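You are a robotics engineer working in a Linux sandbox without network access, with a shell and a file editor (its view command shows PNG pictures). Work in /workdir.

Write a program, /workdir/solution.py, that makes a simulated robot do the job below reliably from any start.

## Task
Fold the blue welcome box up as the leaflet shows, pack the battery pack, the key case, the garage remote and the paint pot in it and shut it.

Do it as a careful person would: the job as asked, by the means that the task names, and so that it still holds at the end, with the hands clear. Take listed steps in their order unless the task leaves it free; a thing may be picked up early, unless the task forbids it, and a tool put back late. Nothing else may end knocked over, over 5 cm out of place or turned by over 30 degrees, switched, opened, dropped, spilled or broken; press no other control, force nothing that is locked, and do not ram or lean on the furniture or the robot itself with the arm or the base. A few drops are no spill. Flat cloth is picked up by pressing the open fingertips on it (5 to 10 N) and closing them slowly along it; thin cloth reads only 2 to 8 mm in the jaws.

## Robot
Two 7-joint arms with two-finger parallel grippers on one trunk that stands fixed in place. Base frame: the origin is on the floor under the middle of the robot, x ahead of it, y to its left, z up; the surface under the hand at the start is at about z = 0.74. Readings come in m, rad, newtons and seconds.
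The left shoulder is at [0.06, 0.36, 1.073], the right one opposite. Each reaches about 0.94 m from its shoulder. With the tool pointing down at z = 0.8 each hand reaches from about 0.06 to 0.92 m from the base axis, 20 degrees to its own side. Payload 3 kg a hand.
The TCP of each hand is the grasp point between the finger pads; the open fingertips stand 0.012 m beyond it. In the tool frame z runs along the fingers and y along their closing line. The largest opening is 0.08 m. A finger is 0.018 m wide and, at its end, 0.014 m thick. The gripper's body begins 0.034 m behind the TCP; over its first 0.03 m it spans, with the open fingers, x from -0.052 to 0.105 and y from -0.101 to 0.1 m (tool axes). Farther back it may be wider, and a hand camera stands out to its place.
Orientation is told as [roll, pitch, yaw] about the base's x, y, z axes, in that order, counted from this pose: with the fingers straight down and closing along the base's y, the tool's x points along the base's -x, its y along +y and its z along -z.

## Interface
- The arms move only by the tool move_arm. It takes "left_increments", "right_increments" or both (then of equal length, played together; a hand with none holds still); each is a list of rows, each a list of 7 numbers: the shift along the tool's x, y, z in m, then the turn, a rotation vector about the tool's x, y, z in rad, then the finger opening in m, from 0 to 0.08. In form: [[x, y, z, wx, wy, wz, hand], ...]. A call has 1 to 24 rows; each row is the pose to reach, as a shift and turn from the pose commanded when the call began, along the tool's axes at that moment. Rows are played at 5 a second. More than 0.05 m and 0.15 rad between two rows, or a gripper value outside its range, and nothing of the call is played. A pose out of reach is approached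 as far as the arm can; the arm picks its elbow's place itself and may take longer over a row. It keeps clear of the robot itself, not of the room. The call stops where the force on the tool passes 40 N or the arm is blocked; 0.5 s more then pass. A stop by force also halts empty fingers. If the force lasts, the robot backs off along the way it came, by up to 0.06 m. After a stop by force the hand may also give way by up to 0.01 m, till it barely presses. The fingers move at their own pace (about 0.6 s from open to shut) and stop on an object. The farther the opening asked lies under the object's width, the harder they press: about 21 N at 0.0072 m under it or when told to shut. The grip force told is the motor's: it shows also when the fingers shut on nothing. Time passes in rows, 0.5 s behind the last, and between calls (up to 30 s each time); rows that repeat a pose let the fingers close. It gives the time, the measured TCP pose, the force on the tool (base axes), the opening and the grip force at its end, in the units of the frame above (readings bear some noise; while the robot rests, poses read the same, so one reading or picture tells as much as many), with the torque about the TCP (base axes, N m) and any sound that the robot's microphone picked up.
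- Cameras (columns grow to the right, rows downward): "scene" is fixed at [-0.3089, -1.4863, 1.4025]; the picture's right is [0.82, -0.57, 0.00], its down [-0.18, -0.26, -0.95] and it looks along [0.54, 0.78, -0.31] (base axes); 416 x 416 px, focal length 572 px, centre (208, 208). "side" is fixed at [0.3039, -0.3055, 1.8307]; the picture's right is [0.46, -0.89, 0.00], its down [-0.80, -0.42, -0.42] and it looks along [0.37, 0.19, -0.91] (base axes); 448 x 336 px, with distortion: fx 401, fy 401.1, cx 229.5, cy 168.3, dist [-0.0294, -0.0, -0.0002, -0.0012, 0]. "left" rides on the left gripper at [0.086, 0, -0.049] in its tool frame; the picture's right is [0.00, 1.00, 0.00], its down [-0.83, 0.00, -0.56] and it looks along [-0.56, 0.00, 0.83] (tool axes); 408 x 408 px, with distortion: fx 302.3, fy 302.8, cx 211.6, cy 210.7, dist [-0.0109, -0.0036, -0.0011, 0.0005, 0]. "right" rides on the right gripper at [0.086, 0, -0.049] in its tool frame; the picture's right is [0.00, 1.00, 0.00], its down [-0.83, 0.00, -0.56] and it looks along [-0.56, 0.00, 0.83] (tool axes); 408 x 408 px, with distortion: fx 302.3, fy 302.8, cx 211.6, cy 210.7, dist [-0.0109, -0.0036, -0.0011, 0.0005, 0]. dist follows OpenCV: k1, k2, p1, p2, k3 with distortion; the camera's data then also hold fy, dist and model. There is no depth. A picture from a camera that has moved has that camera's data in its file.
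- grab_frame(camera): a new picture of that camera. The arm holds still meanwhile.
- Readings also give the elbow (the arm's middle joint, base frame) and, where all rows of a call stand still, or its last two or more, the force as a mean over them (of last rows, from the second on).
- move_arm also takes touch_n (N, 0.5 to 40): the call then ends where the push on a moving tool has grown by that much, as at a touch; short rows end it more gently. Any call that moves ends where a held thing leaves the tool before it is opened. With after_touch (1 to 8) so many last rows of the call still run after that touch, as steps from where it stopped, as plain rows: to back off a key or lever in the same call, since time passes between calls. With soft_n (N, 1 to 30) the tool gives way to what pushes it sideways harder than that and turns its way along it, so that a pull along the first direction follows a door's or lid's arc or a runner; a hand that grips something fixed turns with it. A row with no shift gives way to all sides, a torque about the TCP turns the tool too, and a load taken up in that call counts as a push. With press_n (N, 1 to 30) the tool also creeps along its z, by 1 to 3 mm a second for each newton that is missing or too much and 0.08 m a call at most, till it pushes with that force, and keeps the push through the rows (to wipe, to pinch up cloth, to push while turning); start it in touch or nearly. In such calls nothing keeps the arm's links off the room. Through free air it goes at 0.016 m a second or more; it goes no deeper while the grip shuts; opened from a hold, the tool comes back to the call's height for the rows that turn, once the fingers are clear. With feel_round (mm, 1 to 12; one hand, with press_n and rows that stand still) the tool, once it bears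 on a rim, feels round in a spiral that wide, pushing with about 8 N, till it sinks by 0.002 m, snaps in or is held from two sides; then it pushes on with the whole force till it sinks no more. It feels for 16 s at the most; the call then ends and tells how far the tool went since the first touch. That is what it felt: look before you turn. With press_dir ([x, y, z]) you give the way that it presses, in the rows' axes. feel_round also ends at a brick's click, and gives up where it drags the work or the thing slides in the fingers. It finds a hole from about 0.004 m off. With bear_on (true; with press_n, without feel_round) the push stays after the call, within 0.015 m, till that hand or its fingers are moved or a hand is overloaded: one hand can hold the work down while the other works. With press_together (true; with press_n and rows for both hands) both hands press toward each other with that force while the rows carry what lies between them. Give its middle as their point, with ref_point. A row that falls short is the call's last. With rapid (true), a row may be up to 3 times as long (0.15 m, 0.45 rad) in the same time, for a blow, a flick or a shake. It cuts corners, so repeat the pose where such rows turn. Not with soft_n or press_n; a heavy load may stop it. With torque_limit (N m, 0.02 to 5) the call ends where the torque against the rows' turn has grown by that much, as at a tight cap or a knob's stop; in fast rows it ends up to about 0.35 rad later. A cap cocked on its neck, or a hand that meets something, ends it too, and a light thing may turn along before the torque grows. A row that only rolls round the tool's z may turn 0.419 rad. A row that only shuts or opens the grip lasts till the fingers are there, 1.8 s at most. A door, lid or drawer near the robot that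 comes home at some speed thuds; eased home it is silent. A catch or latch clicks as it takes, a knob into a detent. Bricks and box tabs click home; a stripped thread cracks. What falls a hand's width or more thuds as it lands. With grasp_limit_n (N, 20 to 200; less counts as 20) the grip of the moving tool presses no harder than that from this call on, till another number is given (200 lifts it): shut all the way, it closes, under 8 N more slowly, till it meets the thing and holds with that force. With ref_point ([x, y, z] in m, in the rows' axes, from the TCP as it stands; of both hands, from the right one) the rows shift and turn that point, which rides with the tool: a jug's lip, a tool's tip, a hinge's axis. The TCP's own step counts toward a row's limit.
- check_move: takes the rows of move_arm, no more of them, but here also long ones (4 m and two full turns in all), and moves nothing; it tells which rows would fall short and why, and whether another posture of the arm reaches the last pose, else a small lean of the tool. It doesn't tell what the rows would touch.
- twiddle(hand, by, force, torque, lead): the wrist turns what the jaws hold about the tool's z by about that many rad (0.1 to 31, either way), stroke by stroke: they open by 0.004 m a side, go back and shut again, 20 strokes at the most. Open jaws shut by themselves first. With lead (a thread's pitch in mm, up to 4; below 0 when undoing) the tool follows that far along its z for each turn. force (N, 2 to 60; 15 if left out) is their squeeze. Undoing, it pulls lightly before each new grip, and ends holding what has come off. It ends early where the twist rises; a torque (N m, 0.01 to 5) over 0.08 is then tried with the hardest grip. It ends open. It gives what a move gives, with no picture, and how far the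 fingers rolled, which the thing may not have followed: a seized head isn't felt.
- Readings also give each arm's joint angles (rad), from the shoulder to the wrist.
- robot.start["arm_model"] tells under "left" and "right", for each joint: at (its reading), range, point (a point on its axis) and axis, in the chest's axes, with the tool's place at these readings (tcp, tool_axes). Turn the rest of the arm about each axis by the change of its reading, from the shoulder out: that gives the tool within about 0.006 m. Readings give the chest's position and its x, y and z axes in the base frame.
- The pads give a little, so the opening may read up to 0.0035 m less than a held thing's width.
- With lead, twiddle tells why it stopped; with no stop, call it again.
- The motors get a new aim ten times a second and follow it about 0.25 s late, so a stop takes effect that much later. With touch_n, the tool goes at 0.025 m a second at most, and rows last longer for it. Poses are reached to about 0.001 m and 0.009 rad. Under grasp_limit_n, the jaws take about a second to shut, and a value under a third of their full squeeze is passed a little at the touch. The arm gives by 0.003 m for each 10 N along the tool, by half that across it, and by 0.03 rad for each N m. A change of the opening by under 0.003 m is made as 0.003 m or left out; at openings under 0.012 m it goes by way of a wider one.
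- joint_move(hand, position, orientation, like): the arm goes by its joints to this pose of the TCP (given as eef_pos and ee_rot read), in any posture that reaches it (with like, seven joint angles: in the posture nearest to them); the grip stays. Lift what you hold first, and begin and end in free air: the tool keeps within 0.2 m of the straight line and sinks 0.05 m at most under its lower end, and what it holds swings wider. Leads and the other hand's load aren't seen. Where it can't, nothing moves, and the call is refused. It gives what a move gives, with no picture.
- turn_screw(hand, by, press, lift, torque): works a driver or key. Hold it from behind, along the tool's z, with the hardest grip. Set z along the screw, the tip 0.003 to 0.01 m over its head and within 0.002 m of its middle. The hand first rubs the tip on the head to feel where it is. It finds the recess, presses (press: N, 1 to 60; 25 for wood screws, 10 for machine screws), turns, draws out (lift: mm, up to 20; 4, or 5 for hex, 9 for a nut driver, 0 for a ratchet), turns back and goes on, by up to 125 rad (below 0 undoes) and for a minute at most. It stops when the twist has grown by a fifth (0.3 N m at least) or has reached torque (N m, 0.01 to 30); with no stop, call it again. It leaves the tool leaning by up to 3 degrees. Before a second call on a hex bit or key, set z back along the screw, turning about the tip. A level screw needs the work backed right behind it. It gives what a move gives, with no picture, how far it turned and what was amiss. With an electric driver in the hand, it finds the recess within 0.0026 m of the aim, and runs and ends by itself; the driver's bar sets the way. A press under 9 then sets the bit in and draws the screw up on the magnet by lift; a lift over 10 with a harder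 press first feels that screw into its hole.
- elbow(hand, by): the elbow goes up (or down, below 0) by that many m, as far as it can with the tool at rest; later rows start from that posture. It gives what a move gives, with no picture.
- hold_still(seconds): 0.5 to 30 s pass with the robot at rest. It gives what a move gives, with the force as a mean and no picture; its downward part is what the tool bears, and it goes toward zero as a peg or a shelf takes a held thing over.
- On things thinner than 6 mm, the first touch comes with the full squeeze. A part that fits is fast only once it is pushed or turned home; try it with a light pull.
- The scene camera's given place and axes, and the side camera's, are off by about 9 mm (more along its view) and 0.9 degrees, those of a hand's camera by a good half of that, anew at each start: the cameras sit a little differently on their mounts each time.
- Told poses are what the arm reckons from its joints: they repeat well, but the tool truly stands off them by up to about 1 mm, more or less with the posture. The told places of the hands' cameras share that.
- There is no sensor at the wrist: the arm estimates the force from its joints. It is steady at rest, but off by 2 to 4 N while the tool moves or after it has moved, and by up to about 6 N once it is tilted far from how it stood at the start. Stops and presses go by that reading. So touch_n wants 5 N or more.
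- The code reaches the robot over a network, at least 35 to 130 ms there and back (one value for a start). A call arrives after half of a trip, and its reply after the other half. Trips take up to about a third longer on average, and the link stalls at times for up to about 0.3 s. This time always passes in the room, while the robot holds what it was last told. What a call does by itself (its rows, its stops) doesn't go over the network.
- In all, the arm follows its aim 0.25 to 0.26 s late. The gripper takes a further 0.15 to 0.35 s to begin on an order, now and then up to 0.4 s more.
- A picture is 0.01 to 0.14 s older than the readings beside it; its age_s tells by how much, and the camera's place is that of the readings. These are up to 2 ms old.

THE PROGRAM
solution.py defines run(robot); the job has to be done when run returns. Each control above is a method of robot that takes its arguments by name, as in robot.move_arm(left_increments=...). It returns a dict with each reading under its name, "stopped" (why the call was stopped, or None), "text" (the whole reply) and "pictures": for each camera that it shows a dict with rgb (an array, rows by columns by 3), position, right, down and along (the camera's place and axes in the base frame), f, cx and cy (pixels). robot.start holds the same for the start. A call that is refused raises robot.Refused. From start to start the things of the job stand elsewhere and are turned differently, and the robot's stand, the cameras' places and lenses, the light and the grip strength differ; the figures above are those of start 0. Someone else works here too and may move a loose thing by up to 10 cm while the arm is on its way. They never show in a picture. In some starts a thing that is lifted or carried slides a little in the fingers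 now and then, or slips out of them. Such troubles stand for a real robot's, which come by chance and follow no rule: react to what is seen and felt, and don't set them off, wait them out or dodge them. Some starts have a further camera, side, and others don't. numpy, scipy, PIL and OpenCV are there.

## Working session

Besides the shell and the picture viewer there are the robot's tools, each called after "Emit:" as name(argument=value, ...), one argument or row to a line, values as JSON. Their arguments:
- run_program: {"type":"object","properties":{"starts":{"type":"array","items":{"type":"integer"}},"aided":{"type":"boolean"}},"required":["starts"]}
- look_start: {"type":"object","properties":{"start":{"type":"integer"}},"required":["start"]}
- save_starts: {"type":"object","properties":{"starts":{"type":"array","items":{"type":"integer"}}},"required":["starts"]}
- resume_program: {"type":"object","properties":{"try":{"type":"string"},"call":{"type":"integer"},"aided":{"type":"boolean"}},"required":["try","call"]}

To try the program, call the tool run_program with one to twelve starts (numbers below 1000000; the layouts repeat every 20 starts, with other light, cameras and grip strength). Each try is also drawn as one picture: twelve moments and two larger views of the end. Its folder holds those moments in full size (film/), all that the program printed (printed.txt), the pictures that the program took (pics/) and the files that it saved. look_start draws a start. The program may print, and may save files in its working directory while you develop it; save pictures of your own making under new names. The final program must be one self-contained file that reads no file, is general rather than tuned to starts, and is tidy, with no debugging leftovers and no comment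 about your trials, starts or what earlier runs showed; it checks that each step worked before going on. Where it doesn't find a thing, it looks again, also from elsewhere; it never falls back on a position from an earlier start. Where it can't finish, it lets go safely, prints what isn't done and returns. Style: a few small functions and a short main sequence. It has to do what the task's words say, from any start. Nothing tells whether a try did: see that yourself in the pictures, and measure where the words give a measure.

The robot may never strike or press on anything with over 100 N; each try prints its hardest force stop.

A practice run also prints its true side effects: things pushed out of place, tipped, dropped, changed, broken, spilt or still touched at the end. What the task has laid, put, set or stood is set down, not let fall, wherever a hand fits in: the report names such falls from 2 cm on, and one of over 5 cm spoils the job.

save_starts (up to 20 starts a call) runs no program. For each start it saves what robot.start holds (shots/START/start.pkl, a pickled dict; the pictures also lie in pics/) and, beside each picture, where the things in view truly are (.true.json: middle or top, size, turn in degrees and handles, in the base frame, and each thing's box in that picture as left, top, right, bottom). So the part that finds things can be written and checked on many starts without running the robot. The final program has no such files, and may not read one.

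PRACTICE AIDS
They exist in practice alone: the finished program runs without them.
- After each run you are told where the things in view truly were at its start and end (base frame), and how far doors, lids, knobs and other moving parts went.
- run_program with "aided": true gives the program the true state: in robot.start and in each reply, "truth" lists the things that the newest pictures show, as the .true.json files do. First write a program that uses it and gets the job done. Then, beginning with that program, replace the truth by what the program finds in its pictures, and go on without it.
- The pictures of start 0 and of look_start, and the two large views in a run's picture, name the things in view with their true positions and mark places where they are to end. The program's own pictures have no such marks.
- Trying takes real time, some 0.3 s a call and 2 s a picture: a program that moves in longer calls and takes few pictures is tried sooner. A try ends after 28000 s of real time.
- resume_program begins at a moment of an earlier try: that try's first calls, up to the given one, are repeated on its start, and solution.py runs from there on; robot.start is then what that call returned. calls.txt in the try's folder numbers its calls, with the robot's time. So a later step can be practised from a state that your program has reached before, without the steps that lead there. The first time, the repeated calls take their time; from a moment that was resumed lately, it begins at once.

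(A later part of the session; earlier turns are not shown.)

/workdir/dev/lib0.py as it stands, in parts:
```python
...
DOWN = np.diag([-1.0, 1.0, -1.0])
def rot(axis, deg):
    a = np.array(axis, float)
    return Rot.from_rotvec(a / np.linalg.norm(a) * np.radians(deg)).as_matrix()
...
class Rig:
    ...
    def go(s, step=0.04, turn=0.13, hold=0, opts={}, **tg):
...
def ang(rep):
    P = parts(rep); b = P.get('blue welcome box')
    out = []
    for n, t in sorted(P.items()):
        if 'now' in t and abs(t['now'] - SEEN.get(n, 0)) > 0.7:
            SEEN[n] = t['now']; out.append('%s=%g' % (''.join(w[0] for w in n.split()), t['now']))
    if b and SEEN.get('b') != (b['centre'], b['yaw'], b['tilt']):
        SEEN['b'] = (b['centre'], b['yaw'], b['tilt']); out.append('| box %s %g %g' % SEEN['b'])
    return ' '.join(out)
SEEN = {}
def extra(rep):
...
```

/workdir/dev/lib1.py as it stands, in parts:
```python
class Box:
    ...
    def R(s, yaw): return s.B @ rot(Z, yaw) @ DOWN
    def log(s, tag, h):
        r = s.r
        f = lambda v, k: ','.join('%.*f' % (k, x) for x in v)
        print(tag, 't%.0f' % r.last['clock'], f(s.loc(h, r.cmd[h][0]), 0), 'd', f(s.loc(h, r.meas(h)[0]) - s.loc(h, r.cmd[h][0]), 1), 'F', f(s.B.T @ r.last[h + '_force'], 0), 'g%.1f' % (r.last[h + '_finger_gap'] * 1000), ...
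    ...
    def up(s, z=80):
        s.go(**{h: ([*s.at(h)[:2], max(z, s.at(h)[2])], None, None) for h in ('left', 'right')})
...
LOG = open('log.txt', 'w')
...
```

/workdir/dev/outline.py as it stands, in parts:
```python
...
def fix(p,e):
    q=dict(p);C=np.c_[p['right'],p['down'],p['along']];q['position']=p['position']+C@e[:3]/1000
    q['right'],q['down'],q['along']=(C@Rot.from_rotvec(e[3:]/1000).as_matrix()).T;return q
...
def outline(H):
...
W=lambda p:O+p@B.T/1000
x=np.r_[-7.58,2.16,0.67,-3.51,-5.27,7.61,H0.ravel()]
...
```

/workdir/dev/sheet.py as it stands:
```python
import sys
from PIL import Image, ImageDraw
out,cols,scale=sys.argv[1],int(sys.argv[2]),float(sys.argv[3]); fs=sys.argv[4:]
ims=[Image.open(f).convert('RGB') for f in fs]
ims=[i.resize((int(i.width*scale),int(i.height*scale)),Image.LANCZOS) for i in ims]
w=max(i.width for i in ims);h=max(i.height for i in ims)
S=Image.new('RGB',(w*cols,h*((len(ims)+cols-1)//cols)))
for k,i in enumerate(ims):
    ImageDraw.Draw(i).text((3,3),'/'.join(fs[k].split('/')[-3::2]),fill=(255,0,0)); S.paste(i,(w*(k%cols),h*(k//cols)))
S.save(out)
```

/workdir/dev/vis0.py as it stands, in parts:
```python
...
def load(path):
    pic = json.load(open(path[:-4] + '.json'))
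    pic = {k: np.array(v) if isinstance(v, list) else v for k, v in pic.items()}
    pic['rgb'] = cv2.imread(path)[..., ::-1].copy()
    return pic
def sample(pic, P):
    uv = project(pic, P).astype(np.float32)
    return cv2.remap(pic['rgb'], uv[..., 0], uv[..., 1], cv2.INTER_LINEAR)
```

```bash
cd /workdir && cut -c1-220 runs/$(ls runs | tail -1)/log.txt
```

```text
pose 0.5148 -0.0572 5.64
f on both t121 0,-93,42 d -0.2,1.2,6.8 F -9,-2,16 g79.0 lbe=93.9 lfe=91.2 ls=88.7 rbe=90.3 rfe=94.6 rs=86.6 | box [0.515, -0.057, 0.741] 6 0
b off t122 -0,93,70 d -0.4,-0.2,-0.6 F 1,1,-1 g79.9 lbe=91.1 rbe=89.1 | box [0.516, -0.057, 0.741] 6 0
b t126 0,86,-7 d -0.4,-0.4,10.3 F -6,5,23 g13.9 rbe=89.8
f off t128 0,86,-7 d 0.0,-0.7,10.3 F -6,5,24 g13.9 ls=87.4 rfe=93.6
pose 0.5167 -0.0579 5.71
edge t134 -0,-207,1 d 0.6,-2.8,0.6 F -0,-8,2 g0.0 | box [0.517, -0.058, 0.741] 6 0
curl 6 t136 0,-205,18 d 0.8,-2.4,0.7 F -1,-7,1 g0.0 fw=5.9 iw=4.5 wt=5.1
curl 15 t137 -0,-196,43 d 1.1,-1.9,0.7 F -0,-6,0 g0.0 fw=14.4 iw=11.1 wt=12.3
curl 27 t138 0,-174,70 d 1.0,-2.0,1.7 F -1,-9,2 g0.0 fw=31.1 iw=14.1 wt=17.5
curl 36 t140 -0,-152,83 d 0.7,-1.1,1.8 F -1,-6,3 g0.0 fw=40.4 wt=28.9
back t141 -0,-210,35 d 0.7,0.9,-0.2 F -1,-2,0 g0.0 fw=14.3 iw=0.2 wt=9.6
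behind t144 -0,-236,14 d 0.6,0.8,0.1 F -1,-1,1 g31.9 
raise 27 t146 0,-196,56 d 0.6,-0.1,1.2 F 0,-3,0 g31.7 fw=32.6 iw=6.1 wt=19.2
raise 48 t147 0,-152,76 d 0.7,-0.6,2.5 F -1,-5,5 g31.4 fw=56.4 iw=10.8 wt=27 | box [0.518, -0.058, 0.741] 6 0
raise 69 t149 0,-115,74 d 0.8,0.6,2.2 F -1,-3,2 g31.7 fw=90.1 iw=6.5 wt=20.9
raise 90 t151 -0,-87,56 d 0.6,-0.1,1.5 F -1,-6,4 g31.2 fw=90.8 iw=9.9 lfe=96.6 rfe=97 wt=71.6
down t152 -0,-88,45 d 0.8,1.5,5.5 F -5,-3,13 g31.7 iw=18.5 wt=75.5
down t153 -0,-90,35 d 1.7,2.3,6.0 F -2,-0,11 g32.2 iw=49.6 lfe=94 rfe=94 rs=87.4 wt=73.5
down t154 -0,-93,24 d 1.3,2.9,3.1 F -1,3,6 g32.6 fw=87.8 iw=72.3 lfe=89.4 rfe=89.4 wt=75.6
pinch t156 -0,-93,24 d 1.0,3.8,2.7 F -0,3,5 g22.3 iw=80.1
pinch t158 -0,-93,24 d 1.2,1.7,1.8 F -0,2,4 g15.6 fw=88.7 iw=91.1
pinch t160 -0,-93,24 d 0.7,0.9,2.1 F 1,1,3 g13.2 iw=96.6 wt=74
pinch t162 -0,-93,24 d 0.7,-0.3,2.5 F -2,-3,7 g9.1 fw=90.1 iw=111.1 ls=88.2 rs=88.2 wt=68.7
open t165 -0,-93,24 d 0.5,0.6,3.4 F -2,2,2 g25.7 fw=88.4 iw=95.4 ls=87.2 rs=87.2 wt=62.3
off t166 -0,-93,80 d 0.3,0.2,0.1 F -0,1,0 g25.2 fw=51.3 iw=61.5 lfe=88.7 rfe=88.7 rs=86.5 wt=42.7
off t167 -2,87,80 d -0.5,0.5,0.1 F 1,1,-0 g13.9 fw=48.2 iw=56.7 lbe=89.2 lfe=89.7 ls=52.2 rbe=87.4 rfe=89.4 rs=52.6 wt=39.3 | box [0.517, -0.058, 0.741] 6 0
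```

```bash
cd /workdir && tail -22 runs/010_start8/calls.txt | tr '\n' ';'; ls runs/010_start8/pics/*.png; python3 dev/sheet.py tmp/a.png 3 1.2 $(ls runs/010_start8/pics/*.png | tail -3)
```

```text
92 139.5 s move_arm;93 141.3 s move_arm;94 142.0 s move_arm;95 143.8 s move_arm;96 145.5 s move_arm;97 147.3 s move_arm;98 149.0 s move_arm;99 150.8 s move_arm;100 150.8 s grab_frame;101 152.0 s move_arm;102 153.2 s move_arm;103 154.3 s move_arm;104 154.3 s grab_frame;105 156.5 s move_arm;106 158.3 s move_arm;107 160.0 s move_arm;108 162.3 s move_arm;109 162.3 s grab_frame;110 164.9 s move_arm;111 165.9 s move_arm;112 167.2 s move_arm;113 167.2 s grab_frame;runs/010_start8/pics/098_right.png
runs/010_start8/pics/108_right.png
runs/010_start8/pics/125_right.png
runs/010_start8/pics/129_right.png
runs/010_start8/pics/135_right.png
runs/010_start8/pics/140_scene.png
```

View /workdir/tmp/a.png

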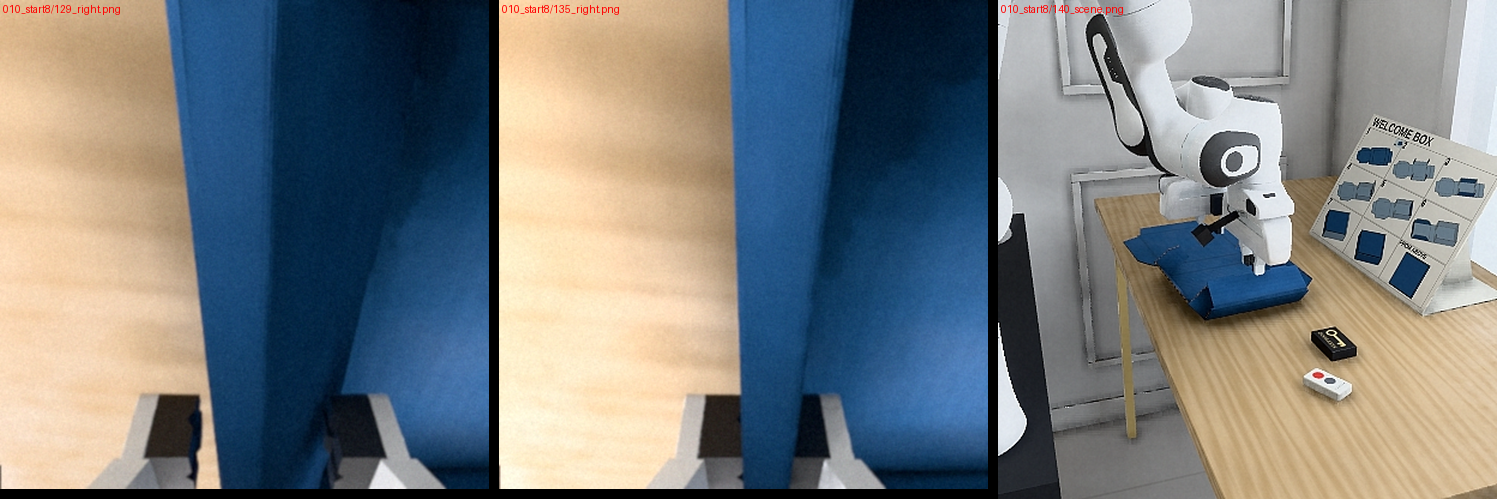

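```bash
cd /workdir && cat > dev/e9.py <<'EOF'
def run(robot):
    r = Rig(robot); b = Box(r, 0.5167, -0.0579, 5.71); b.dz = {'left': 0.1, 'right': -0.7}
    b.go(right=((0, -93, 24), 0, 22)); b.log('at', 'right')
    for z in (16, 10, 7, 5, 2, -1):
        b.go(step=3, right=((0, -92, z), 0, 22)); b.log('down', 'right')
    for g in (17, 13, 10, 6):
        b.go(hold=3, right=((0, -93, 0), 0, g)); b.log('pinch', 'right')
    b.go(hold=3, right=((0, -93, -3), 0, 6)); b.log('pinch', 'right')
    b.go(hold=3, right=((0, -93, 3), 0, 25)); b.log('open', 'right')
    b.go(right=((0, -93, 24), 0, 25)); b.log('up', 'right')
    b.go(right=((0, -93, 80), 0, 25)); b.log('off', 'right')
    b.up(); b.log('off', 'left')
    robot.grab_frame(camera='scene')
EOF
cat dev/lib0.py dev/lib1.py dev/lib2.py dev/lib3.py dev/e9.py > solution.py
```

```text
(no output)
```

Emit:
resume_program(
  try="010_start8",
  call=105,
  aided=true,
)

```text
start 8: the program ran to its end; ended at 176 s after 17 calls; force stops 0; side effects: none; picture: runs/011_start8/film.png
truly, at the start (base frame, m): blue welcome box middle [0.51, -0.053, 0.741], turned 5.0 degrees; battery pack middle [0.555, 0.378, 0.748], turned 77.0 degrees; blue welcome box inside top [0.51, -0.052, 0.743], turned 5.0 degrees; key case middle [0.606, -0.316, 0.749], turned -86.0 degrees; garage remote middle [0.548, -0.416, 0.748], turned 29.0 degrees; paint pot middle [0.714, 0.418, 0.75], turned -119.0 degrees; blue welcome box lid middle [0.489, 0.182, 0.741], turned to 0.0 degrees (shut 90.0, open 0.0); blue welcome box right lid wing middle [0.595, 0.195, 0.741], turned to 0.0 degrees (shut 90.0, open 0.0); blue welcome box lid flap middle [0.48, 0.293, 0.741], turned to 0.0 degrees (shut 90.0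, open 0.0); blue welcome box left lid wing middle [0.384, 0.176, 0.741], turned to 0.0 degrees (shut 90.0, open 0.0); blue welcome box back wall middle [0.5, 0.067, 0.741], turned to -0.0 degrees (shut 90.0, open 0.0); blue welcome box inner wall middle [0.526, -0.228, 0.741], turned to 0.0 degrees (shut 90.0, open 0.0); blue welcome box right back ear middle [0.615, 0.077, 0.741], turned to 0.0 degrees (shut 90.0, open 0.0); blue welcome box wall top middle [0.524, -0.201, 0.741], turned to -0.0 degrees (shut 90.0, open 0.0); blue welcome box front wall middle [0.521, -0.174, 0.741], turned to -0.0 degrees (shut 90.0, open 0.0); blue welcome box left front ear middle [0.406, -0.186, 0.741], turned to -0.0 degrees (shut 90.0, open 0.0)
truly, at the end (base frame, m): blue welcome box middle [0.518, -0.059, 0.741], turned 6.0 degrees; battery pack middle [0.555, 0.378, 0.748], turned 77.0 degrees; blue welcome box inside top [0.518, -0.057, 0.743], turned 6.0 degrees; key case middle [0.606, -0.316, 0.749], turned -86.0 degrees; garage remote middle [0.548, -0.416, 0.748], turned 29.0 degrees; paint pot middle [0.714, 0.418, 0.75], turned -119.0 degrees; blue welcome box inner wall middle [0.529, -0.168, 0.798], turned to 57.6 degrees (shut 90.0, open 0.0); blue welcome box wall top middle [0.531, -0.187, 0.781], turned to 38.6 degrees (shut 90.0, open 0.0); blue welcome box front wall middle [0.529, -0.171, 0.76], turned to 48.1 degrees (shut 90.0, open 0.0); blue welcome box back wall middle [0.506, 0.061, 0.742], turned to 0.1 degrees (shut 90.0, open 0.0); blue welcome box left back ear middle [0.424, 0.027, 0.777], turned to 87.6 degrees (shut 90.0, open 0.0); blue welcome box right front ear middle [0.609, -0.144, 0.778], turned to 89.3 degrees (shut 90.0, open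 0.0); blue welcome box left front ear middle [0.445, -0.16, 0.778], turned to 89.6 degrees (shut 90.0, open 0.0); blue welcome box right back ear middle [0.592, 0.044, 0.777], turned to 85.7 degrees (shut 90.0, open 0.0); blue welcome box left side middle [0.412, -0.069, 0.761], turned to 52.5 degrees (shut 90.0, open 0.0); blue welcome box right side middle [0.623, -0.048, 0.761], turned to 52.8 degrees (shut 90.0, open 0.0)
truly, parts that move: blue welcome box lid turns from 90 (shut) to 0 (open) degrees: 0 at the start, -0.3 to 0 on the way, -0.3 at the end; blue welcome box right lid wing turns from 90 (shut) to 0 (open) degrees: 0 at the start, 0 to 0 on the way, 0 at the end; blue welcome box lid flap turns from 90 (shut) to 0 (open) degrees: 0 at the start, 0 to 0 on the way, 0 at the end; blue welcome box left lid wing turns from 90 (shut) to 0 (open) degrees: 0 at the start, 0 to 0 on the way, 0 at the end; blue welcome box back wall turns from 90 (shut) to 0 (open) degrees: -0 at the start, -0 to 0.3 on the way, 0.1 at the end; blue welcome box inner wall turns from 90 (shut) to 0 (open) degrees: 0 at the start, 0 to 107.7 on the way, 57.6 at the end; blue welcome box right back ear turns from 90 (shut) to 0 (open) degrees: 0 at the start, 0 to 90.3 on the way, 85.7 at the end; blue welcome box wall top turns from 90 (shut) to 0 (open) degrees: -0 at the start, -0 to 76.1 on the way, 38.6 at the end
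```

```bash
cd /workdir && cut -c1-220 runs/$(ls runs | tail -1)/log.txt
```

```text
at t157 0,-93,24 d 1.0,-0.4,0.6 F 0,4,5 g22.3 fw=88.5 iw=88.5 lbe=90.9 lfe=89.4 ls=88 rbe=89.3 rfe=89.4 rs=88 wt=76.1 | box [0.518, -0.058, 0.741] 6 0
down t158 0,-92,16 d 0.0,-1.2,-0.4 F -2,2,4 g22.1 iw=94 wt=75
down t160 0,-92,10 d -0.3,-1.3,-0.6 F -2,2,4 g22.1 iw=96.6 wt=74.2
down t160 0,-92,7 d -0.1,-1.2,0.1 F -2,3,4 g22.3 
down t161 0,-92,5 d -0.0,-0.9,1.2 F -3,2,7 g22.1 
down t162 0,-92,2 d 0.1,-0.9,4.1 F -5,1,14 g22.1 
down t163 0,-92,-1 d 0.2,-0.8,7.1 F -8,-0,22 g22.1 
pinch t165 0,-93,-0 d 0.4,1.1,6.6 F -6,4,18 g19.0 fw=90 iw=99.1 lfe=90.8 rfe=90.8 wt=72
pinch t166 0,-93,-0 d 0.3,1.8,6.4 F -7,6,18 g15.6 iw=101.4 wt=70.5
pinch t168 0,-93,-0 d 0.6,1.1,6.5 F -6,5,19 g13.0 iw=104.3 lfe=89.9 rfe=89.9 | box [0.518, -0.059, 0.741] 6 0
pinch t170 0,-93,-0 d 0.5,-0.1,6.5 F -7,2,22 g11.0 iw=107.4
pinch t172 0,-93,-3 d 0.7,-0.1,9.5 F -9,1,28 g10.8 
open t173 0,-93,3 d 0.7,-0.2,3.6 F -2,2,13 g24.7 
up t174 0,-93,24 d -0.2,-2.2,-2.1 F -2,1,-0 g25.4 fw=89 iw=103.1 wt=63.3
off t175 0,-93,80 d -0.1,-3.1,-2.2 F -1,-0,1 g24.7 fw=51.5 iw=63.1 lfe=88.7 ls=86.6 rfe=88.4 rs=86.5 wt=42.7
off t176 -0,85,80 d -2.1,1.5,-10.9 F -0,-1,-0 g13.9 fw=48.1 iw=57.6 lbe=87.6 lfe=89.6 ls=52.5 rbe=85.7 rfe=89.3 rs=52.8 wt=38.6
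```

```bash
cd /workdir && python3 - <<'EOF'
import json,glob
S={}
for f in glob.glob('shots/*/pics/*.true.json'):
    d=json.load(open(f))
    for t in (d if isinstance(d,list) else d.get('things',d)):
        S.setdefault(t['name'],t)
for n in ('blue welcome box','blue welcome box inner wall','blue welcome box wall top','blue welcome box front wall','blue welcome box lid flap','blue welcome box lid','blue welcome box left lid wing','blue welcome box back wall','blue welcome box left side','blue welcome box left front ear'):
    print(n,{k:v for k,v in S[n].items() if k not in('name','centre','pivot','box','axis','yaw','tilt')})
print([n for n in S if 'welcome' not in n or 'inside' in n])
EOF
python3 dev/sheet.py tmp/a.png 2 1.6 runs/010_start8/pics/098_right.png runs/008_start8/pics/063_right.png
```

```text
blue welcome box {'size': [0.183, 0.193, 0.003], 'foot_top_z': [0.74, 0.743]}
blue welcome box inner wall {'handles': [[0.527, -0.243, 0.741]], 'moves': 'turns', 'now': 0.0, 'shut_open': [90.0, 0.0]}
blue welcome box wall top {'moves': 'turns', 'now': -0.0, 'shut_open': [90.0, 0.0]}
blue welcome box front wall {'moves': 'turns', 'now': -0.0, 'shut_open': [90.0, 0.0]}
blue welcome box lid flap {'handles': [[0.437, 0.379, 0.741]], 'moves': 'turns', 'now': 0.0, 'shut_open': [90.0, 0.0]}
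blue welcome box lid {'moves': 'turns', 'now': 0.0, 'shut_open': [90.0, 0.0]}
blue welcome box left lid wing {'handles': [[0.317, 0.271, 0.741]], 'moves': 'turns', 'now': 0.0, 'shut_open': [90.0, 0.0]}
blue welcome box back wall {'moves': 'turns', 'now': -0.0, 'shut_open': [90.0, 0.0]}
blue welcome box left side {'moves': 'turns', 'now': 0.0, 'shut_open': [90.0, 0.0]}
blue welcome box left front ear {'handles': [[0.418, -0.207, 0.741]], 'moves': 'turns', 'now': -0.0, 'shut_open': [90.0, 0.0]}
['battery pack', 'blue welcome box inside', 'key case', 'garage remote', 'paint pot', 'leaflet']
```

View /workdir/tmp/a.png

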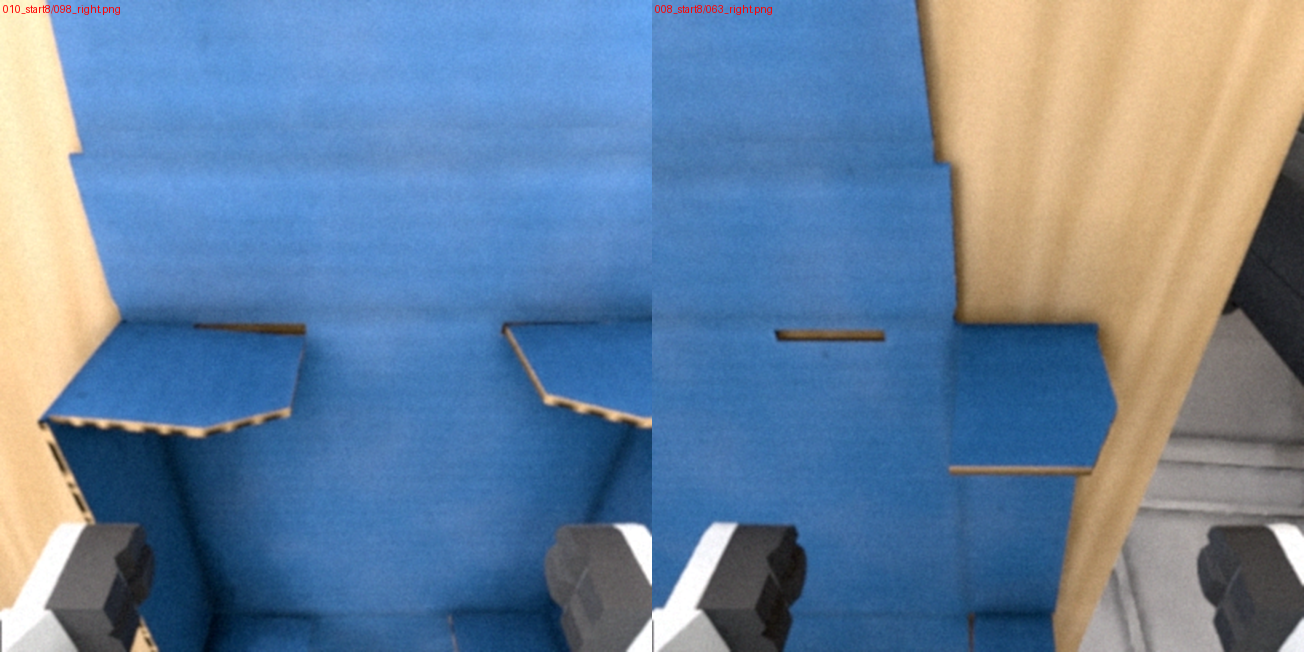

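```bash
cd /workdir && cat dev/vis0.py dev/outline.py; cat runs/008_start8/pics/002_right.json
```

```text
import numpy as np, cv2, pickle, json, glob
def project(pic, P):
    d = np.asarray(P) - pic['position']
    z = d @ pic['along']; x = d @ pic['right'] / z; y = d @ pic['down'] / z
    k1, k2, p1, p2, k3 = pic.get('dist', np.zeros(5))
    r2 = np.minimum(x * x + y * y, 2); k = 1 + r2 * (k1 + r2 * (k2 + r2 * k3))
    u = x * k + 2 * p1 * x * y + p2 * (r2 + 2 * x * x); v = y * k + p1 * (r2 + 2 * y * y) + 2 * p2 * x * y
    uv = np.stack([pic['cx'] + pic['f'] * u, pic['cy'] + pic.get('fy', pic['f']) * v], -1)
    uv[z < 0.01] = -1e4
    return uv
def load(path):
    pic = json.load(open(path[:-4] + '.json'))
    pic = {k: np.array(v) if isinstance(v, list) else v for k, v in pic.items()}
    pic['rgb'] = cv2.imread(path)[..., ::-1].copy()
    return pic
def sample(pic, P):
    uv = project(pic, P).astype(np.float32)
    return cv2.remap(pic['rgb'], uv[..., 0], uv[..., 1], cv2.INTER_LINEAR)
import sys; sys.path.insert(0,'dev')
from vis0 import *
from scipy.optimize import least_squares
from scipy.spatial.transform import Rotation as Rot
pics=[load(f'runs/002_start19/pics/{n:03d}_left.png') for n in (27,29,31,34,36,38,41,43)]
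O=np.array([0.4912,0.019,0.74]);B=Rot.from_euler('z',-15.43,degrees=True).as_matrix()
def fix(p,e):
    q=dict(p);C=np.c_[p['right'],p['down'],p['along']];q['position']=p['position']+C@e[:3]/1000
    q['right'],q['down'],q['along']=(C@Rot.from_rotvec(e[3:]/1000).as_matrix()).T;return q
H0=np.array([(33,-198.5),(35,-201.5),(66,-201.5),(68,-198.5),(85,-198.5),(88.5,-151.4),(88.5,-146),(95,-146),(95,-154),(128,-154),(138,-134),(138,-94.6),(139.7,-94.6),(139.7,94.6),(138,94.6),(138,127.5),(128,147.5),(95,147.5),(88,150),(101,155),(110,164),(118,176),(126.5,193),(126.5,305),(88.5,320),(87,327.5),(82,328),(70,367)],float)
def outline(H):
    V=np.vstack([H,H[::-1]*[-1,1]]);V0=np.vstack([H0,H0[::-1]*[-1,1]])
    pts=[];nr=[]
    for i in range(len(V)):
        a,b=V[i-1],V[i];L0=np.linalg.norm(V0[i]-V0[i-1])
        if L0<10: continue
        t=(b-a)/np.linalg.norm(b-a)
        for s in np.linspace(2.5/L0,1-2.5/L0,max(3,int(L0/5))): pts.append([*(a+(b-a)*s),3]);nr.append([t[1],-t[0],0])
    return np.array(pts),np.array(nr)
W=lambda p:O+p@B.T/1000
x=np.r_[-7.58,2.16,0.67,-3.51,-5.27,7.61,H0.ravel()]
for rng in (4,3,3):
    obs=[];pts,nr=outline(x[6:].reshape(-1,2))
    for p in pics:
        q=fix(p,x[:6]); s=np.linspace(-rng,rng,41); P=W(pts[:,None]+nr[:,None]*s[None,:,None])
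        c=sample(q,P).astype(float); bl=c[...,2]-c[...,0]
        ok=(bl[:,0]>40)&(bl[:,-1]<-15)
        lvl=(bl[:,:1]+bl[:,-1:])/2
        k=(bl>lvl).sum(1); off=-rng+(k-.5)*2*rng/40
        obs.append((ok,project(q,W(pts+nr*off[:,None]))))
    def res(x):
        r=[];pts,nr=outline(x[6:].reshape(-1,2))
        for p,(ok,uv) in zip(pics,obs):
            q=fix(p,x[:6]);a=project(q,W(pts));t=project(q,W(pts+np.cross(nr,[0,0,1])))-a;t/=np.linalg.norm(t,axis=1)[:,None]+1e-9
            r.append(((uv-a)[:,0]*t[:,1]-(uv-a)[:,1]*t[:,0])[ok])
        return np.concatenate(r+[x[:6]/20,(x[6:]-H0.ravel())/5])
    f=least_squares(res,x,loss='soft_l1',f_scale=.5,max_nfev=15);x=f.x;print(x[:6].round(2),np.std(f.fun),len(f.fun))
print(x[6:].reshape(-1,2).round(1).tolist())
{"position": [0.4129, -0.2687, 0.8615], "right": [-0.9961, -0.0892, 0.0007], "down": [-0.0734, 0.8242, 0.5615], "along": [-0.0506, 0.5592, -0.8274], "f": 302.3, "cx": 211.6, "cy": 210.7, "fy": 302.8, "dist": [-0.0109, -0.0036, -0.0011, 0.0005, 0], "model": "radial", "age_s": 0.104}
```

```bash
cd /workdir && cat > tmp/t.py <<'EOF'
exec(open('dev/outline.py').read().replace("print(x[6:].reshape(-1,2).round(1).tolist())",""))
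gx,gy=np.meshgrid(np.arange(20,110,.1),np.arange(-84,-100,-.1))
rows=[]
for p in pics:
    q=fix(p,x[:6])
    for sg in (-1,1):
        P=W(np.stack([gx*sg,gy,3+0*gx],-1)); im=sample(q,P)
        if (im.sum(-1)>0).mean()>.9:
            im=im.copy()
            for y in (-88,-90,-92,-94,-96): cv2.line(im,(0,int((-84-y)*10)),(110,int((-84-y)*10)),(255,0,0) if y==-90 else (255,255,255))
            rows.append(im); print(sg,(B.T@(q['position']-O)*1000).round())
cv2.imwrite('tmp/a.png',np.vstack(rows[:6])[...,::-1])
EOF
python3 tmp/t.py
```

```text
[-7.2   2.84  0.44 -0.58 -5.61  6.27] 0.2656143806500926 914
[-7.04  2.91  0.46 -0.31 -5.49  6.13] 0.2302601193741836 920
[-6.9   2.91  0.46 -0.3  -5.49  6.12] 0.2209395844509478 920
-1 [-29. 164. 479.]
1 [-29. 164. 479.]
-1 [ 12. -19. 279.]
1 [ 12. -19. 279.]
-1 [-68. -49. 138.]
1 [ 72. -48. 139.]
```

View /workdir/tmp/a.png

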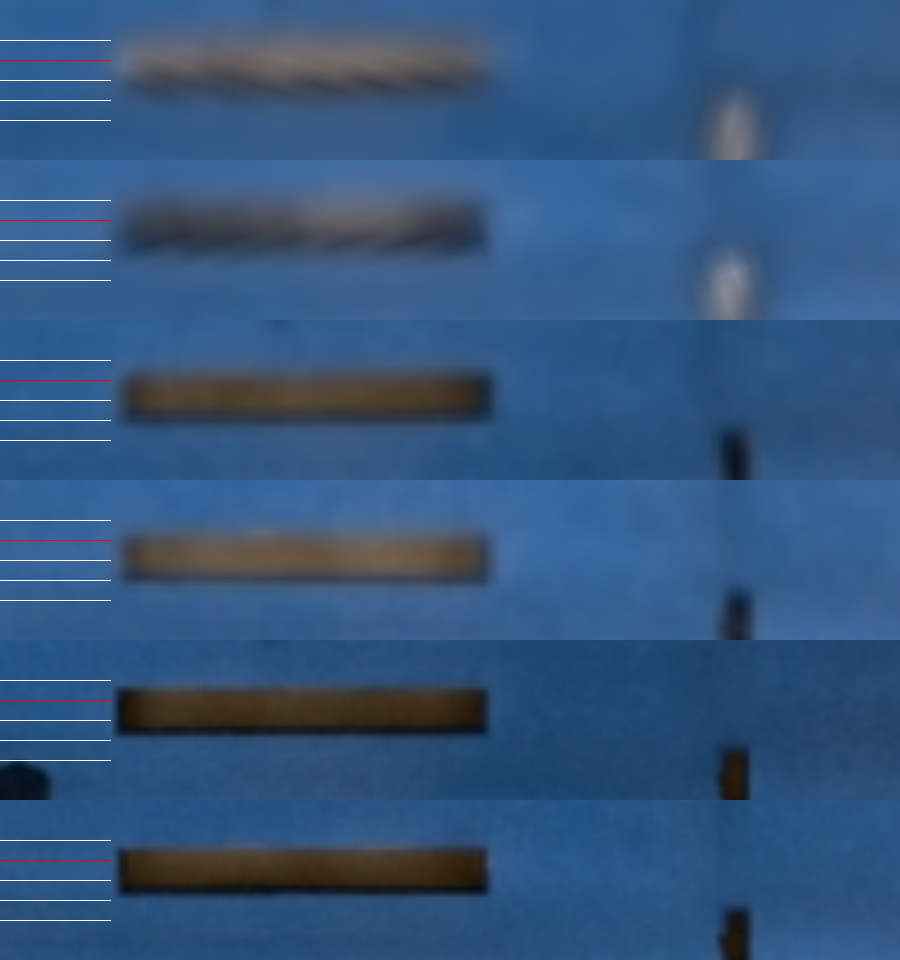

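```bash
cd /workdir && sed -i 's/SEEN.get(n, 0)) > 0.7/SEEN.get(n, 0)) > EPS/; s/^SEEN = {}/SEEN = {}; EPS = 0.7/' dev/lib0.py && cat > dev/e9.py <<'EOF'
EPS = 0.15
def run(robot):
    r = Rig(robot); b = Box(r, 0.5175, -0.0583, 5.71); b.dz = {'left': 0.1, 'right': -0.7}
    b0 = Box(r, 0.5167, -0.0579, 5.71); b0.dz = b.dz
    r.cmd['right'] = (b0.W('right', (0, -93, 24)), b0.R(0)); r.cmd['left'] = (b0.W('left', (-2, 87, -7)), b0.R(-90))
    b.go(step=4, right=((0, -93, 9), 0, 22)); b.log('down', 'right')
    for g in (14, 0):
        b.go(hold=5, right=((0, -93, 9), 0, g)); b.log('pinch %.0f' % r.last['right_gripper_force'], 'right')
    for z in (7, 4, 1, -2):
        b.go(right=((0, -93, z), 0, 0)); b.log('down', 'right')
    for y, z in ((-95, 4), (-97, 4), (-97, 0), (-93, 4), (-90, 4), (-90, 0), (-93, 0)):
        b.go(right=((0, y, z), 0, 0)); b.log('rock', 'right')
    print(r.last['text'], file=LOG)
    b.go(hold=3, right=((0, -93, 3), 0, 25)); b.log('open', 'right')
    b.go(hold=3, right=((0, -93, 10), 0, 50)); b.log('open', 'right')
EOF
cat dev/lib0.py dev/lib1.py dev/lib2.py dev/lib3.py dev/e9.py > solution.py
```

```text
(no output)
```

Emit:
resume_program(
  try="010_start8",
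  call=105,
  aided=true,
)

```text
start 8: the program ran to its end; ended at 174 s after 16 calls; force stops 0; side effects: hb box is still touched; hb box inner is still touched; hb box right back ear is still touched; hb box left back ear is still touched; picture: runs/012_start8/film.png
truly, at the start (base frame, m): blue welcome box middle [0.51, -0.053, 0.741], turned 5.0 degrees; battery pack middle [0.555, 0.378, 0.748], turned 77.0 degrees; blue welcome box inside top [0.51, -0.052, 0.743], turned 5.0 degrees; key case middle [0.606, -0.316, 0.749], turned -86.0 degrees; garage remote middle [0.548, -0.416, 0.748], turned 29.0 degrees; paint pot middle [0.714, 0.418, 0.75], turned -119.0 degrees; blue welcome box lid middle [0.489, 0.182, 0.741], turned to 0.0 degrees (shut 90.0, open 0.0); blue welcome box right lid wing middle [0.595, 0.195, 0.741], turned to 0.0 degrees (shut 90.0, open 0.0); blue welcome box lid flap middle [0.48, 0.293, 0.741], turned to 0.0 degrees (shut 90.0, open 0.0); blue welcome box left lid wing middle [0.384, 0.176, 0.741], turned to 0.0 degrees (shut 90.0, open 0.0); blue welcome box back wall middle [0.5, 0.067, 0.741], turned to -0.0 degrees (shut 90.0, open 0.0); blue welcome box inner wall middle [0.526, -0.228, 0.741], turned to 0.0 degrees (shut 90.0, open 0.0); blue welcome box right back ear middle [0.615, 0.077, 0.741], turned to 0.0 degrees (shut 90.0, open 0.0); blue welcome box wall top middle [0.524, -0.201, 0.741], turned to -0.0 degrees (shut 90.0, open 0.0); blue welcome box front wall middle [0.521, -0.174, 0.741], turned to -0.0 degrees (shut 90.0, open 0.0); blue welcome box left front ear middle [0.406, -0.186, 0.741], turned to -0.0 degrees (shut 90.0, open 0.0)
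truly, at the end (base frame, m): blue welcome box middle [0.518, -0.058, 0.741], turned 6.0 degrees; battery pack middle [0.555, 0.378, 0.748], turned 77.0 degrees; blue welcome box inside top [0.518, -0.057, 0.743], turned 6.0 degrees; key case middle [0.606, -0.316, 0.749], turned -86.0 degrees; garage remote middle [0.548, -0.416, 0.748], turned 29.0 degrees; paint pot middle [0.714, 0.418, 0.75], turned -119.0 degrees; blue welcome box front wall middle [0.528, -0.155, 0.766], turned to 87.9 degrees (shut 90.0, open 0.0); blue welcome box inner wall middle [0.526, -0.138, 0.773], turned to 90.9 degrees (shut 90.0, open 0.0); blue welcome box wall top middle [0.528, -0.153, 0.791], turned to 58.0 degrees (shut 90.0, open 0.0); blue welcome box back wall middle [0.506, 0.062, 0.742], turned to 0.3 degrees (shut 90.0, open 0.0); blue welcome box left front ear middle [0.464, -0.158, 0.767], turned to 89.4 degrees (shut 90.0, open 0.0); blue welcome box left back ear middle [0.443, 0.027, 0.767], turned to 90.9 degrees (shut 90.0, open 0.0); blue welcome box right back ear middle [0.574, 0.041, 0.767], turned to 89.3 degrees (shut 90.0, open 0.0); blue welcome box left side middle [0.426, -0.068, 0.766], turned to 86.7 degrees (shut 90.0, open 0.0); blue welcome box right side middle [0.61, -0.049, 0.766], turned to 86.7 degrees (shut 90.0, open 0.0); blue welcome box lid middle [0.494, 0.177, 0.742], turned to -0.3 degrees (shut 90.0, open 0.0)
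truly, parts that move: blue welcome box lid turns from 90 (shut) to 0 (open) degrees: 0 at the start, -0.4 to 0 on the way, -0.3 at the end; blue welcome box right lid wing turns from 90 (shut) to 0 (open) degrees: 0 at the start, 0 to 0 on the way, 0 at the end; blue welcome box lid flap turns from 90 (shut) to 0 (open) degrees: 0 at the start, 0 to 0 on the way, 0 at the end; blue welcome box left lid wing turns from 90 (shut) to 0 (open) degrees: 0 at the start, 0 to 0 on the way, 0 at the end; blue welcome box back wall turns from 90 (shut) to 0 (open) degrees: -0 at the start, -0 to 0.3 on the way, 0.3 at the end; blue welcome box inner wall turns from 90 (shut) to 0 (open) degrees: 0 at the start, 0 to 109.9 on the way, 90.9 at the end; blue welcome box right back ear turns from 90 (shut) to 0 (open) degrees: 0 at the start, 0 to 89.3 on the way, 89.3 at the end; blue welcome box wall top turns from 90 (shut) to 0 (open) degrees: -0 at the start, -0 to 75.5 on the way, 58 at the end
```

```bash
cd /workdir && cut -c1-220 runs/$(ls runs | tail -1)/log.txt
```

```text
down t158 0,-93,9 d 0.6,2.1,1.9 F -3,2,4 g22.1 bw=0.3 fw=88.8 iw=93.6 lbe=90.9 ls=88 l=-0.4 rbe=89.3 rs=88 wt=74.3 | box [0.518, -0.058, 0.741] 6 0
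pinch 4 t160 0,-93,9 d 0.6,2.3,1.8 F -3,2,3 g15.6 fw=89.1 iw=98.1 wt=73.4
pinch 28 t163 0,-93,9 d 0.6,-0.3,1.9 F -4,-3,3 g9.1 fw=90 iw=109.9 ls=88.3 rs=88.3 wt=70.2 | box [0.518, -0.059, 0.741] 6 0
down t163 0,-93,7 d 0.6,-0.2,3.9 F -6,-4,10 g9.1 
down t164 0,-93,4 d 0.6,-0.2,6.9 F -8,-5,16 g9.1 
down t165 0,-93,1 d 0.7,-0.2,9.9 F -11,-6,23 g9.1 
down t166 0,-93,-2 d 0.8,-0.2,12.6 F -14,-7,30 g9.1 iw=109.7 wt=70.5
rock t166 -0,-95,4 d 0.9,1.7,6.6 F -6,-0,15 g9.1 
rock t167 -0,-97,4 d 0.9,3.7,6.6 F -6,5,15 g9.1 iw=109.5
rock t168 -0,-97,-0 d 0.9,3.7,10.6 F -9,3,24 g9.1 
rock t169 0,-93,4 d 0.9,-0.3,6.6 F -9,-5,17 g9.1 
rock t169 0,-90,4 d 1.0,-3.2,6.6 F -7,-10,16 g9.1 
rock t170 0,-90,-0 d 1.1,-3.0,10.5 F -10,-12,26 g9.1 fw=90.4 iw=109.7 | box [0.518, -0.058, 0.741] 6 0
rock t171 0,-93,-0 d 1.1,0.0,10.5 F -10,-7,25 g9.1 
clock: 170.9
left_eef_pos: [0.5082, 0.0263, 0.7552]
left_ee_rot: [0.002, -0.005, -1.473]
left_force: [0.8, 1.0, 20.4]
left_torque: [0.08, 0.23, -0.09]
left_finger_gap: 0.0139
left_gripper_force: 0.0
left_joint angles: [0.353, 0.632, 0.251, 2.131, -0.363, 0.415, -0.583]
left_elbow: [0.289, 0.254, 1.2809]
right_eef_pos: [0.5278, -0.1507, 0.7618]
right_ee_rot: [0.002, -0.004, 0.098]
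right_force: [-9.4, -7.8, 25.4]
right_torque: [0.08, -0.32, 0.09]
right_finger_gap: 0.0091
right_gripper_force: 27.6
right_joint angles: [0.461, 0.515, -0.033, 2.313, 0.058, 0.312, 0.279]
right_elbow: [0.265, -0.2609, 1.308]
right joints allow a turn about the tool's z of: [2.269, -4.712]
chest position: [-0.0009, -0.0001, 1.0729]
chest axes: [[1.0, 0.0, 0.0009], [0.0, 1.0, 0.0], [-0.0009, 0.0, 1.0]]
open t172 0,-93,3 d 0.8,2.0,3.9 F -5,-0,10 g25.2 fw=88.8 iw=98.6 ls=87.8 rs=87.8 wt=68.1
open t174 0,-93,10 d 0.7,1.2,0.0 F -2,2,1 g50.9 fw=87.9 iw=90.9 ls=86.7 rs=86.7 wt=58
```

```bash
cd /workdir && cat > dev/e9.py <<'EOF'
EPS = 0.15
def run(robot):
    r = Rig(robot); b = Box(r, 0.5175, -0.0583, 5.71); b.dz = {'left': 0.1, 'right': -0.7}
    b0 = Box(r, 0.5167, -0.0579, 5.71); b0.dz = b.dz
    r.cmd['right'] = (b0.W('right', (0, -93, 24)), b0.R(0)); r.cmd['left'] = (b0.W('left', (-2, 87, -7)), b0.R(-90))
    b.go(step=4, right=((0, -93, 3), 0, 22)); b.log('down', 'right')
    for g in (14, 0):
        b.go(hold=5, right=((0, -93, 3), 0, g)); b.log('pinch %.0f' % r.last['right_gripper_force'], 'right')
    for z in (-2, -6):
        b.go(right=((0, -93, z), 0, 0)); b.log('down', 'right')
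    b.go(hold=3, right=((0, -93, -6), 0, 14)); b.log('open', 'right')
    b.go(hold=3, right=((0, -93, -6), 0, 0)); b.log('pinch', 'right')
    b.go(hold=3, right=((0, -93, -6), 0, 14)); b.log('open', 'right')
    b.go(hold=3, right=((0, -93, 3), 0, 25)); b.log('open', 'right')
    b.go(hold=3, right=((0, -93, 12), 0, 40)); b.log('open', 'right')
EOF
cat dev/lib0.py dev/lib1.py dev/lib2.py dev/lib3.py dev/e9.py > solution.py
```

```text
(no output)
```

Emit:
resume_program(
  try="010_start8",
  call=105,
  aided=true,
)

```text
start 8: the program ran to its end; ended at 173 s after 10 calls; force stops 0; side effects: hb box is still touched; hb box inner is still touched; hb box left side is still touched; picture: runs/013_start8/film.png
truly, at the start (base frame, m): blue welcome box middle [0.51, -0.053, 0.741], turned 5.0 degrees; battery pack middle [0.555, 0.378, 0.748], turned 77.0 degrees; blue welcome box inside top [0.51, -0.052, 0.743], turned 5.0 degrees; key case middle [0.606, -0.316, 0.749], turned -86.0 degrees; garage remote middle [0.548, -0.416, 0.748], turned 29.0 degrees; paint pot middle [0.714, 0.418, 0.75], turned -119.0 degrees; blue welcome box lid middle [0.489, 0.182, 0.741], turned to 0.0 degrees (shut 90.0, open 0.0); blue welcome box right lid wing middle [0.595, 0.195, 0.741], turned to 0.0 degrees (shut 90.0, open 0.0); blue welcome box lid flap middle [0.48, 0.293, 0.741], turned to 0.0 degrees (shut 90.0, open 0.0); blue welcome box left lid wing middle [0.384, 0.176, 0.741], turned to 0.0 degrees (shut 90.0, open 0.0); blue welcome box back wall middle [0.5, 0.067, 0.741], turned to -0.0 degrees (shut 90.0, open 0.0); blue welcome box inner wall middle [0.526, -0.228, 0.741], turned to 0.0 degrees (shut 90.0, open 0.0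); blue welcome box right back ear middle [0.615, 0.077, 0.741], turned to 0.0 degrees (shut 90.0, open 0.0); blue welcome box wall top middle [0.524, -0.201, 0.741], turned to -0.0 degrees (shut 90.0, open 0.0); blue welcome box front wall middle [0.521, -0.174, 0.741], turned to -0.0 degrees (shut 90.0, open 0.0); blue welcome box left front ear middle [0.406, -0.186, 0.741], turned to -0.0 degrees (shut 90.0, open 0.0)
truly, at the end (base frame, m): blue welcome box middle [0.518, -0.058, 0.741], turned 6.0 degrees; battery pack middle [0.555, 0.378, 0.748], turned 77.0 degrees; blue welcome box inside top [0.518, -0.057, 0.743], turned 6.0 degrees; key case middle [0.606, -0.316, 0.749], turned -86.0 degrees; garage remote middle [0.548, -0.416, 0.748], turned 29.0 degrees; paint pot middle [0.714, 0.418, 0.75], turned -119.0 degrees; blue welcome box front wall middle [0.528, -0.155, 0.766], turned to 88.4 degrees (shut 90.0, open 0.0); blue welcome box inner wall middle [0.526, -0.14, 0.771], turned to 96.2 degrees (shut 90.0, open 0.0); blue welcome box wall top middle [0.527, -0.153, 0.791], turned to 61.2 degrees (shut 90.0, open 0.0); blue welcome box back wall middle [0.506, 0.062, 0.742], turned to 0.3 degrees (shut 90.0, open 0.0); blue welcome box left front ear middle [0.464, -0.158, 0.767], turned to 89.4 degrees (shut 90.0, open 0.0); blue welcome box left back ear middle [0.443, 0.027, 0.767], turned to 90.9 degrees (shut 90.0, open 0.0); blue welcome box right back ear middle [0.574, 0.041, 0.767], turned to 89.2 degrees (shut 90.0, open 0.0); blue welcome box left side middle [0.426, -0.068, 0.766], turned to 87.1 degrees (shut 90.0, open 0.0); blue welcome box right side middle [0.61, -0.049, 0.766], turned to 87.1 degrees (shut 90.0, open 0.0);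 blue welcome box lid middle [0.494, 0.177, 0.742], turned to -0.4 degrees (shut 90.0, open 0.0)
truly, parts that move: blue welcome box lid turns from 90 (shut) to 0 (open) degrees: 0 at the start, -0.4 to 0 on the way, -0.4 at the end; blue welcome box right lid wing turns from 90 (shut) to 0 (open) degrees: 0 at the start, 0 to 0 on the way, 0 at the end; blue welcome box lid flap turns from 90 (shut) to 0 (open) degrees: 0 at the start, 0 to 0 on the way, 0 at the end; blue welcome box left lid wing turns from 90 (shut) to 0 (open) degrees: 0 at the start, 0 to 0 on the way, 0 at the end; blue welcome box back wall turns from 90 (shut) to 0 (open) degrees: -0 at the start, -0 to 0.3 on the way, 0.3 at the end; blue welcome box inner wall turns from 90 (shut) to 0 (open) degrees: 0 at the start, 0 to 111.8 on the way, 96.2 at the end; blue welcome box right back ear turns from 90 (shut) to 0 (open) degrees: 0 at the start, 0 to 89.3 on the way, 89.2 at the end; blue welcome box wall top turns from 90 (shut) to 0 (open) degrees: -0 at the start, -0 to 75.5 on the way, 61.2 at the end
```

```bash
cd /workdir && cut -c1-220 runs/$(ls runs | tail -1)/log.txt
```

```text
down t158 0,-93,3 d 0.7,2.6,3.5 F -4,2,7 g22.1 bw=0.3 fw=88.8 iw=94.7 lbe=90.9 ls=88.1 l=-0.4 rbe=89.3 rs=88.1 wt=73.6 | box [0.518, -0.058, 0.741] 6 0
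pinch 6 t160 0,-93,3 d 0.7,2.9,3.4 F -3,3,7 g16.1 fw=89.1 iw=97.9
pinch 23 t163 0,-93,3 d 1.1,0.1,3.6 F -5,-4,7 g9.1 fw=90 iw=109.8 ls=88.3 rs=88.3 wt=70.2
down t164 0,-93,-2 d 1.1,0.1,8.5 F -11,-7,19 g9.1 
down t165 0,-93,-6 d 1.2,0.1,12.5 F -14,-8,30 g9.1 iw=109.3 wt=70.8
open t168 0,-93,-6 d 0.8,0.6,13.1 F -3,0,1 g14.4 fw=89.7 iw=107.9 wt=67.9
pinch t169 0,-93,-6 d 1.1,-0.1,12.9 F -5,-2,4 g9.1 fw=90.1 iw=111.8 wt=68.2
open t171 0,-93,-6 d 1.1,0.5,13.0 F -2,1,2 g14.4 fw=89.7 iw=108.5 wt=67.3
open t172 0,-93,3 d 1.0,0.6,3.9 F -4,-0,8 g25.7 iw=101
open t173 0,-93,12 d 0.4,0.8,0.4 F -3,0,0 g39.8 fw=88.5 iw=96.2 ls=87.1 rs=87.1 wt=61.2
```

```bash
cd /workdir && cat runs/013_start8/printed.txt; cat > dev/e9.py <<'EOF'
EPS = 0.15
def run(robot):
    r = Rig(robot); b = Box(r, 0.5175, -0.0583, 5.71); b.dz = {'left': 0.1, 'right': -0.7}
    b0 = Box(r, 0.5167, -0.0579, 5.71); b0.dz = b.dz
    r.cmd['right'] = (b0.W('right', (0, -93, 24)), b0.R(0)); r.cmd['left'] = (b0.W('left', (-2, 87, -7)), b0.R(-90))
    def log(t): b.log(t + ' %.0f %s' % (r.last['right_gripper_force'], r.last['right_torque']), 'right')
    b.go(step=4, right=((0, -93, 3), 0, 22)); log('down')
    b.go(hold=5, right=((0, -93, 3), 0, 0)); log('pinch')
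    b.go(hold=3, right=((0, -93, 2), 0, 5)); log('relax')
    for z in (-2, -6):
        b.go(right=((0, -93, z), 0, 5)); log('down')
    b.go(hold=3, right=((0, -93, 12), 0, 14)); log('open')
    b.go(hold=3, right=((0, -93, 12), 0, 0)); log('pinch')
    for a in (5, 10, 15, 20):
        r.go(right=(b.W('right', (0, -93, 12)), b.B @ rot(X, -a) @ DOWN, 0)); log('tilt %d' % a)
    r.go(hold=3, right=(*r.cmd['right'], .025)); log('open')
    b.go(hold=3, right=((0, -93, 12), 0, 40)); log('open')
EOF
cat dev/lib0.py dev/lib1.py dev/lib2.py dev/lib3.py dev/e9.py > solution.py
```

```text
(no output)
```

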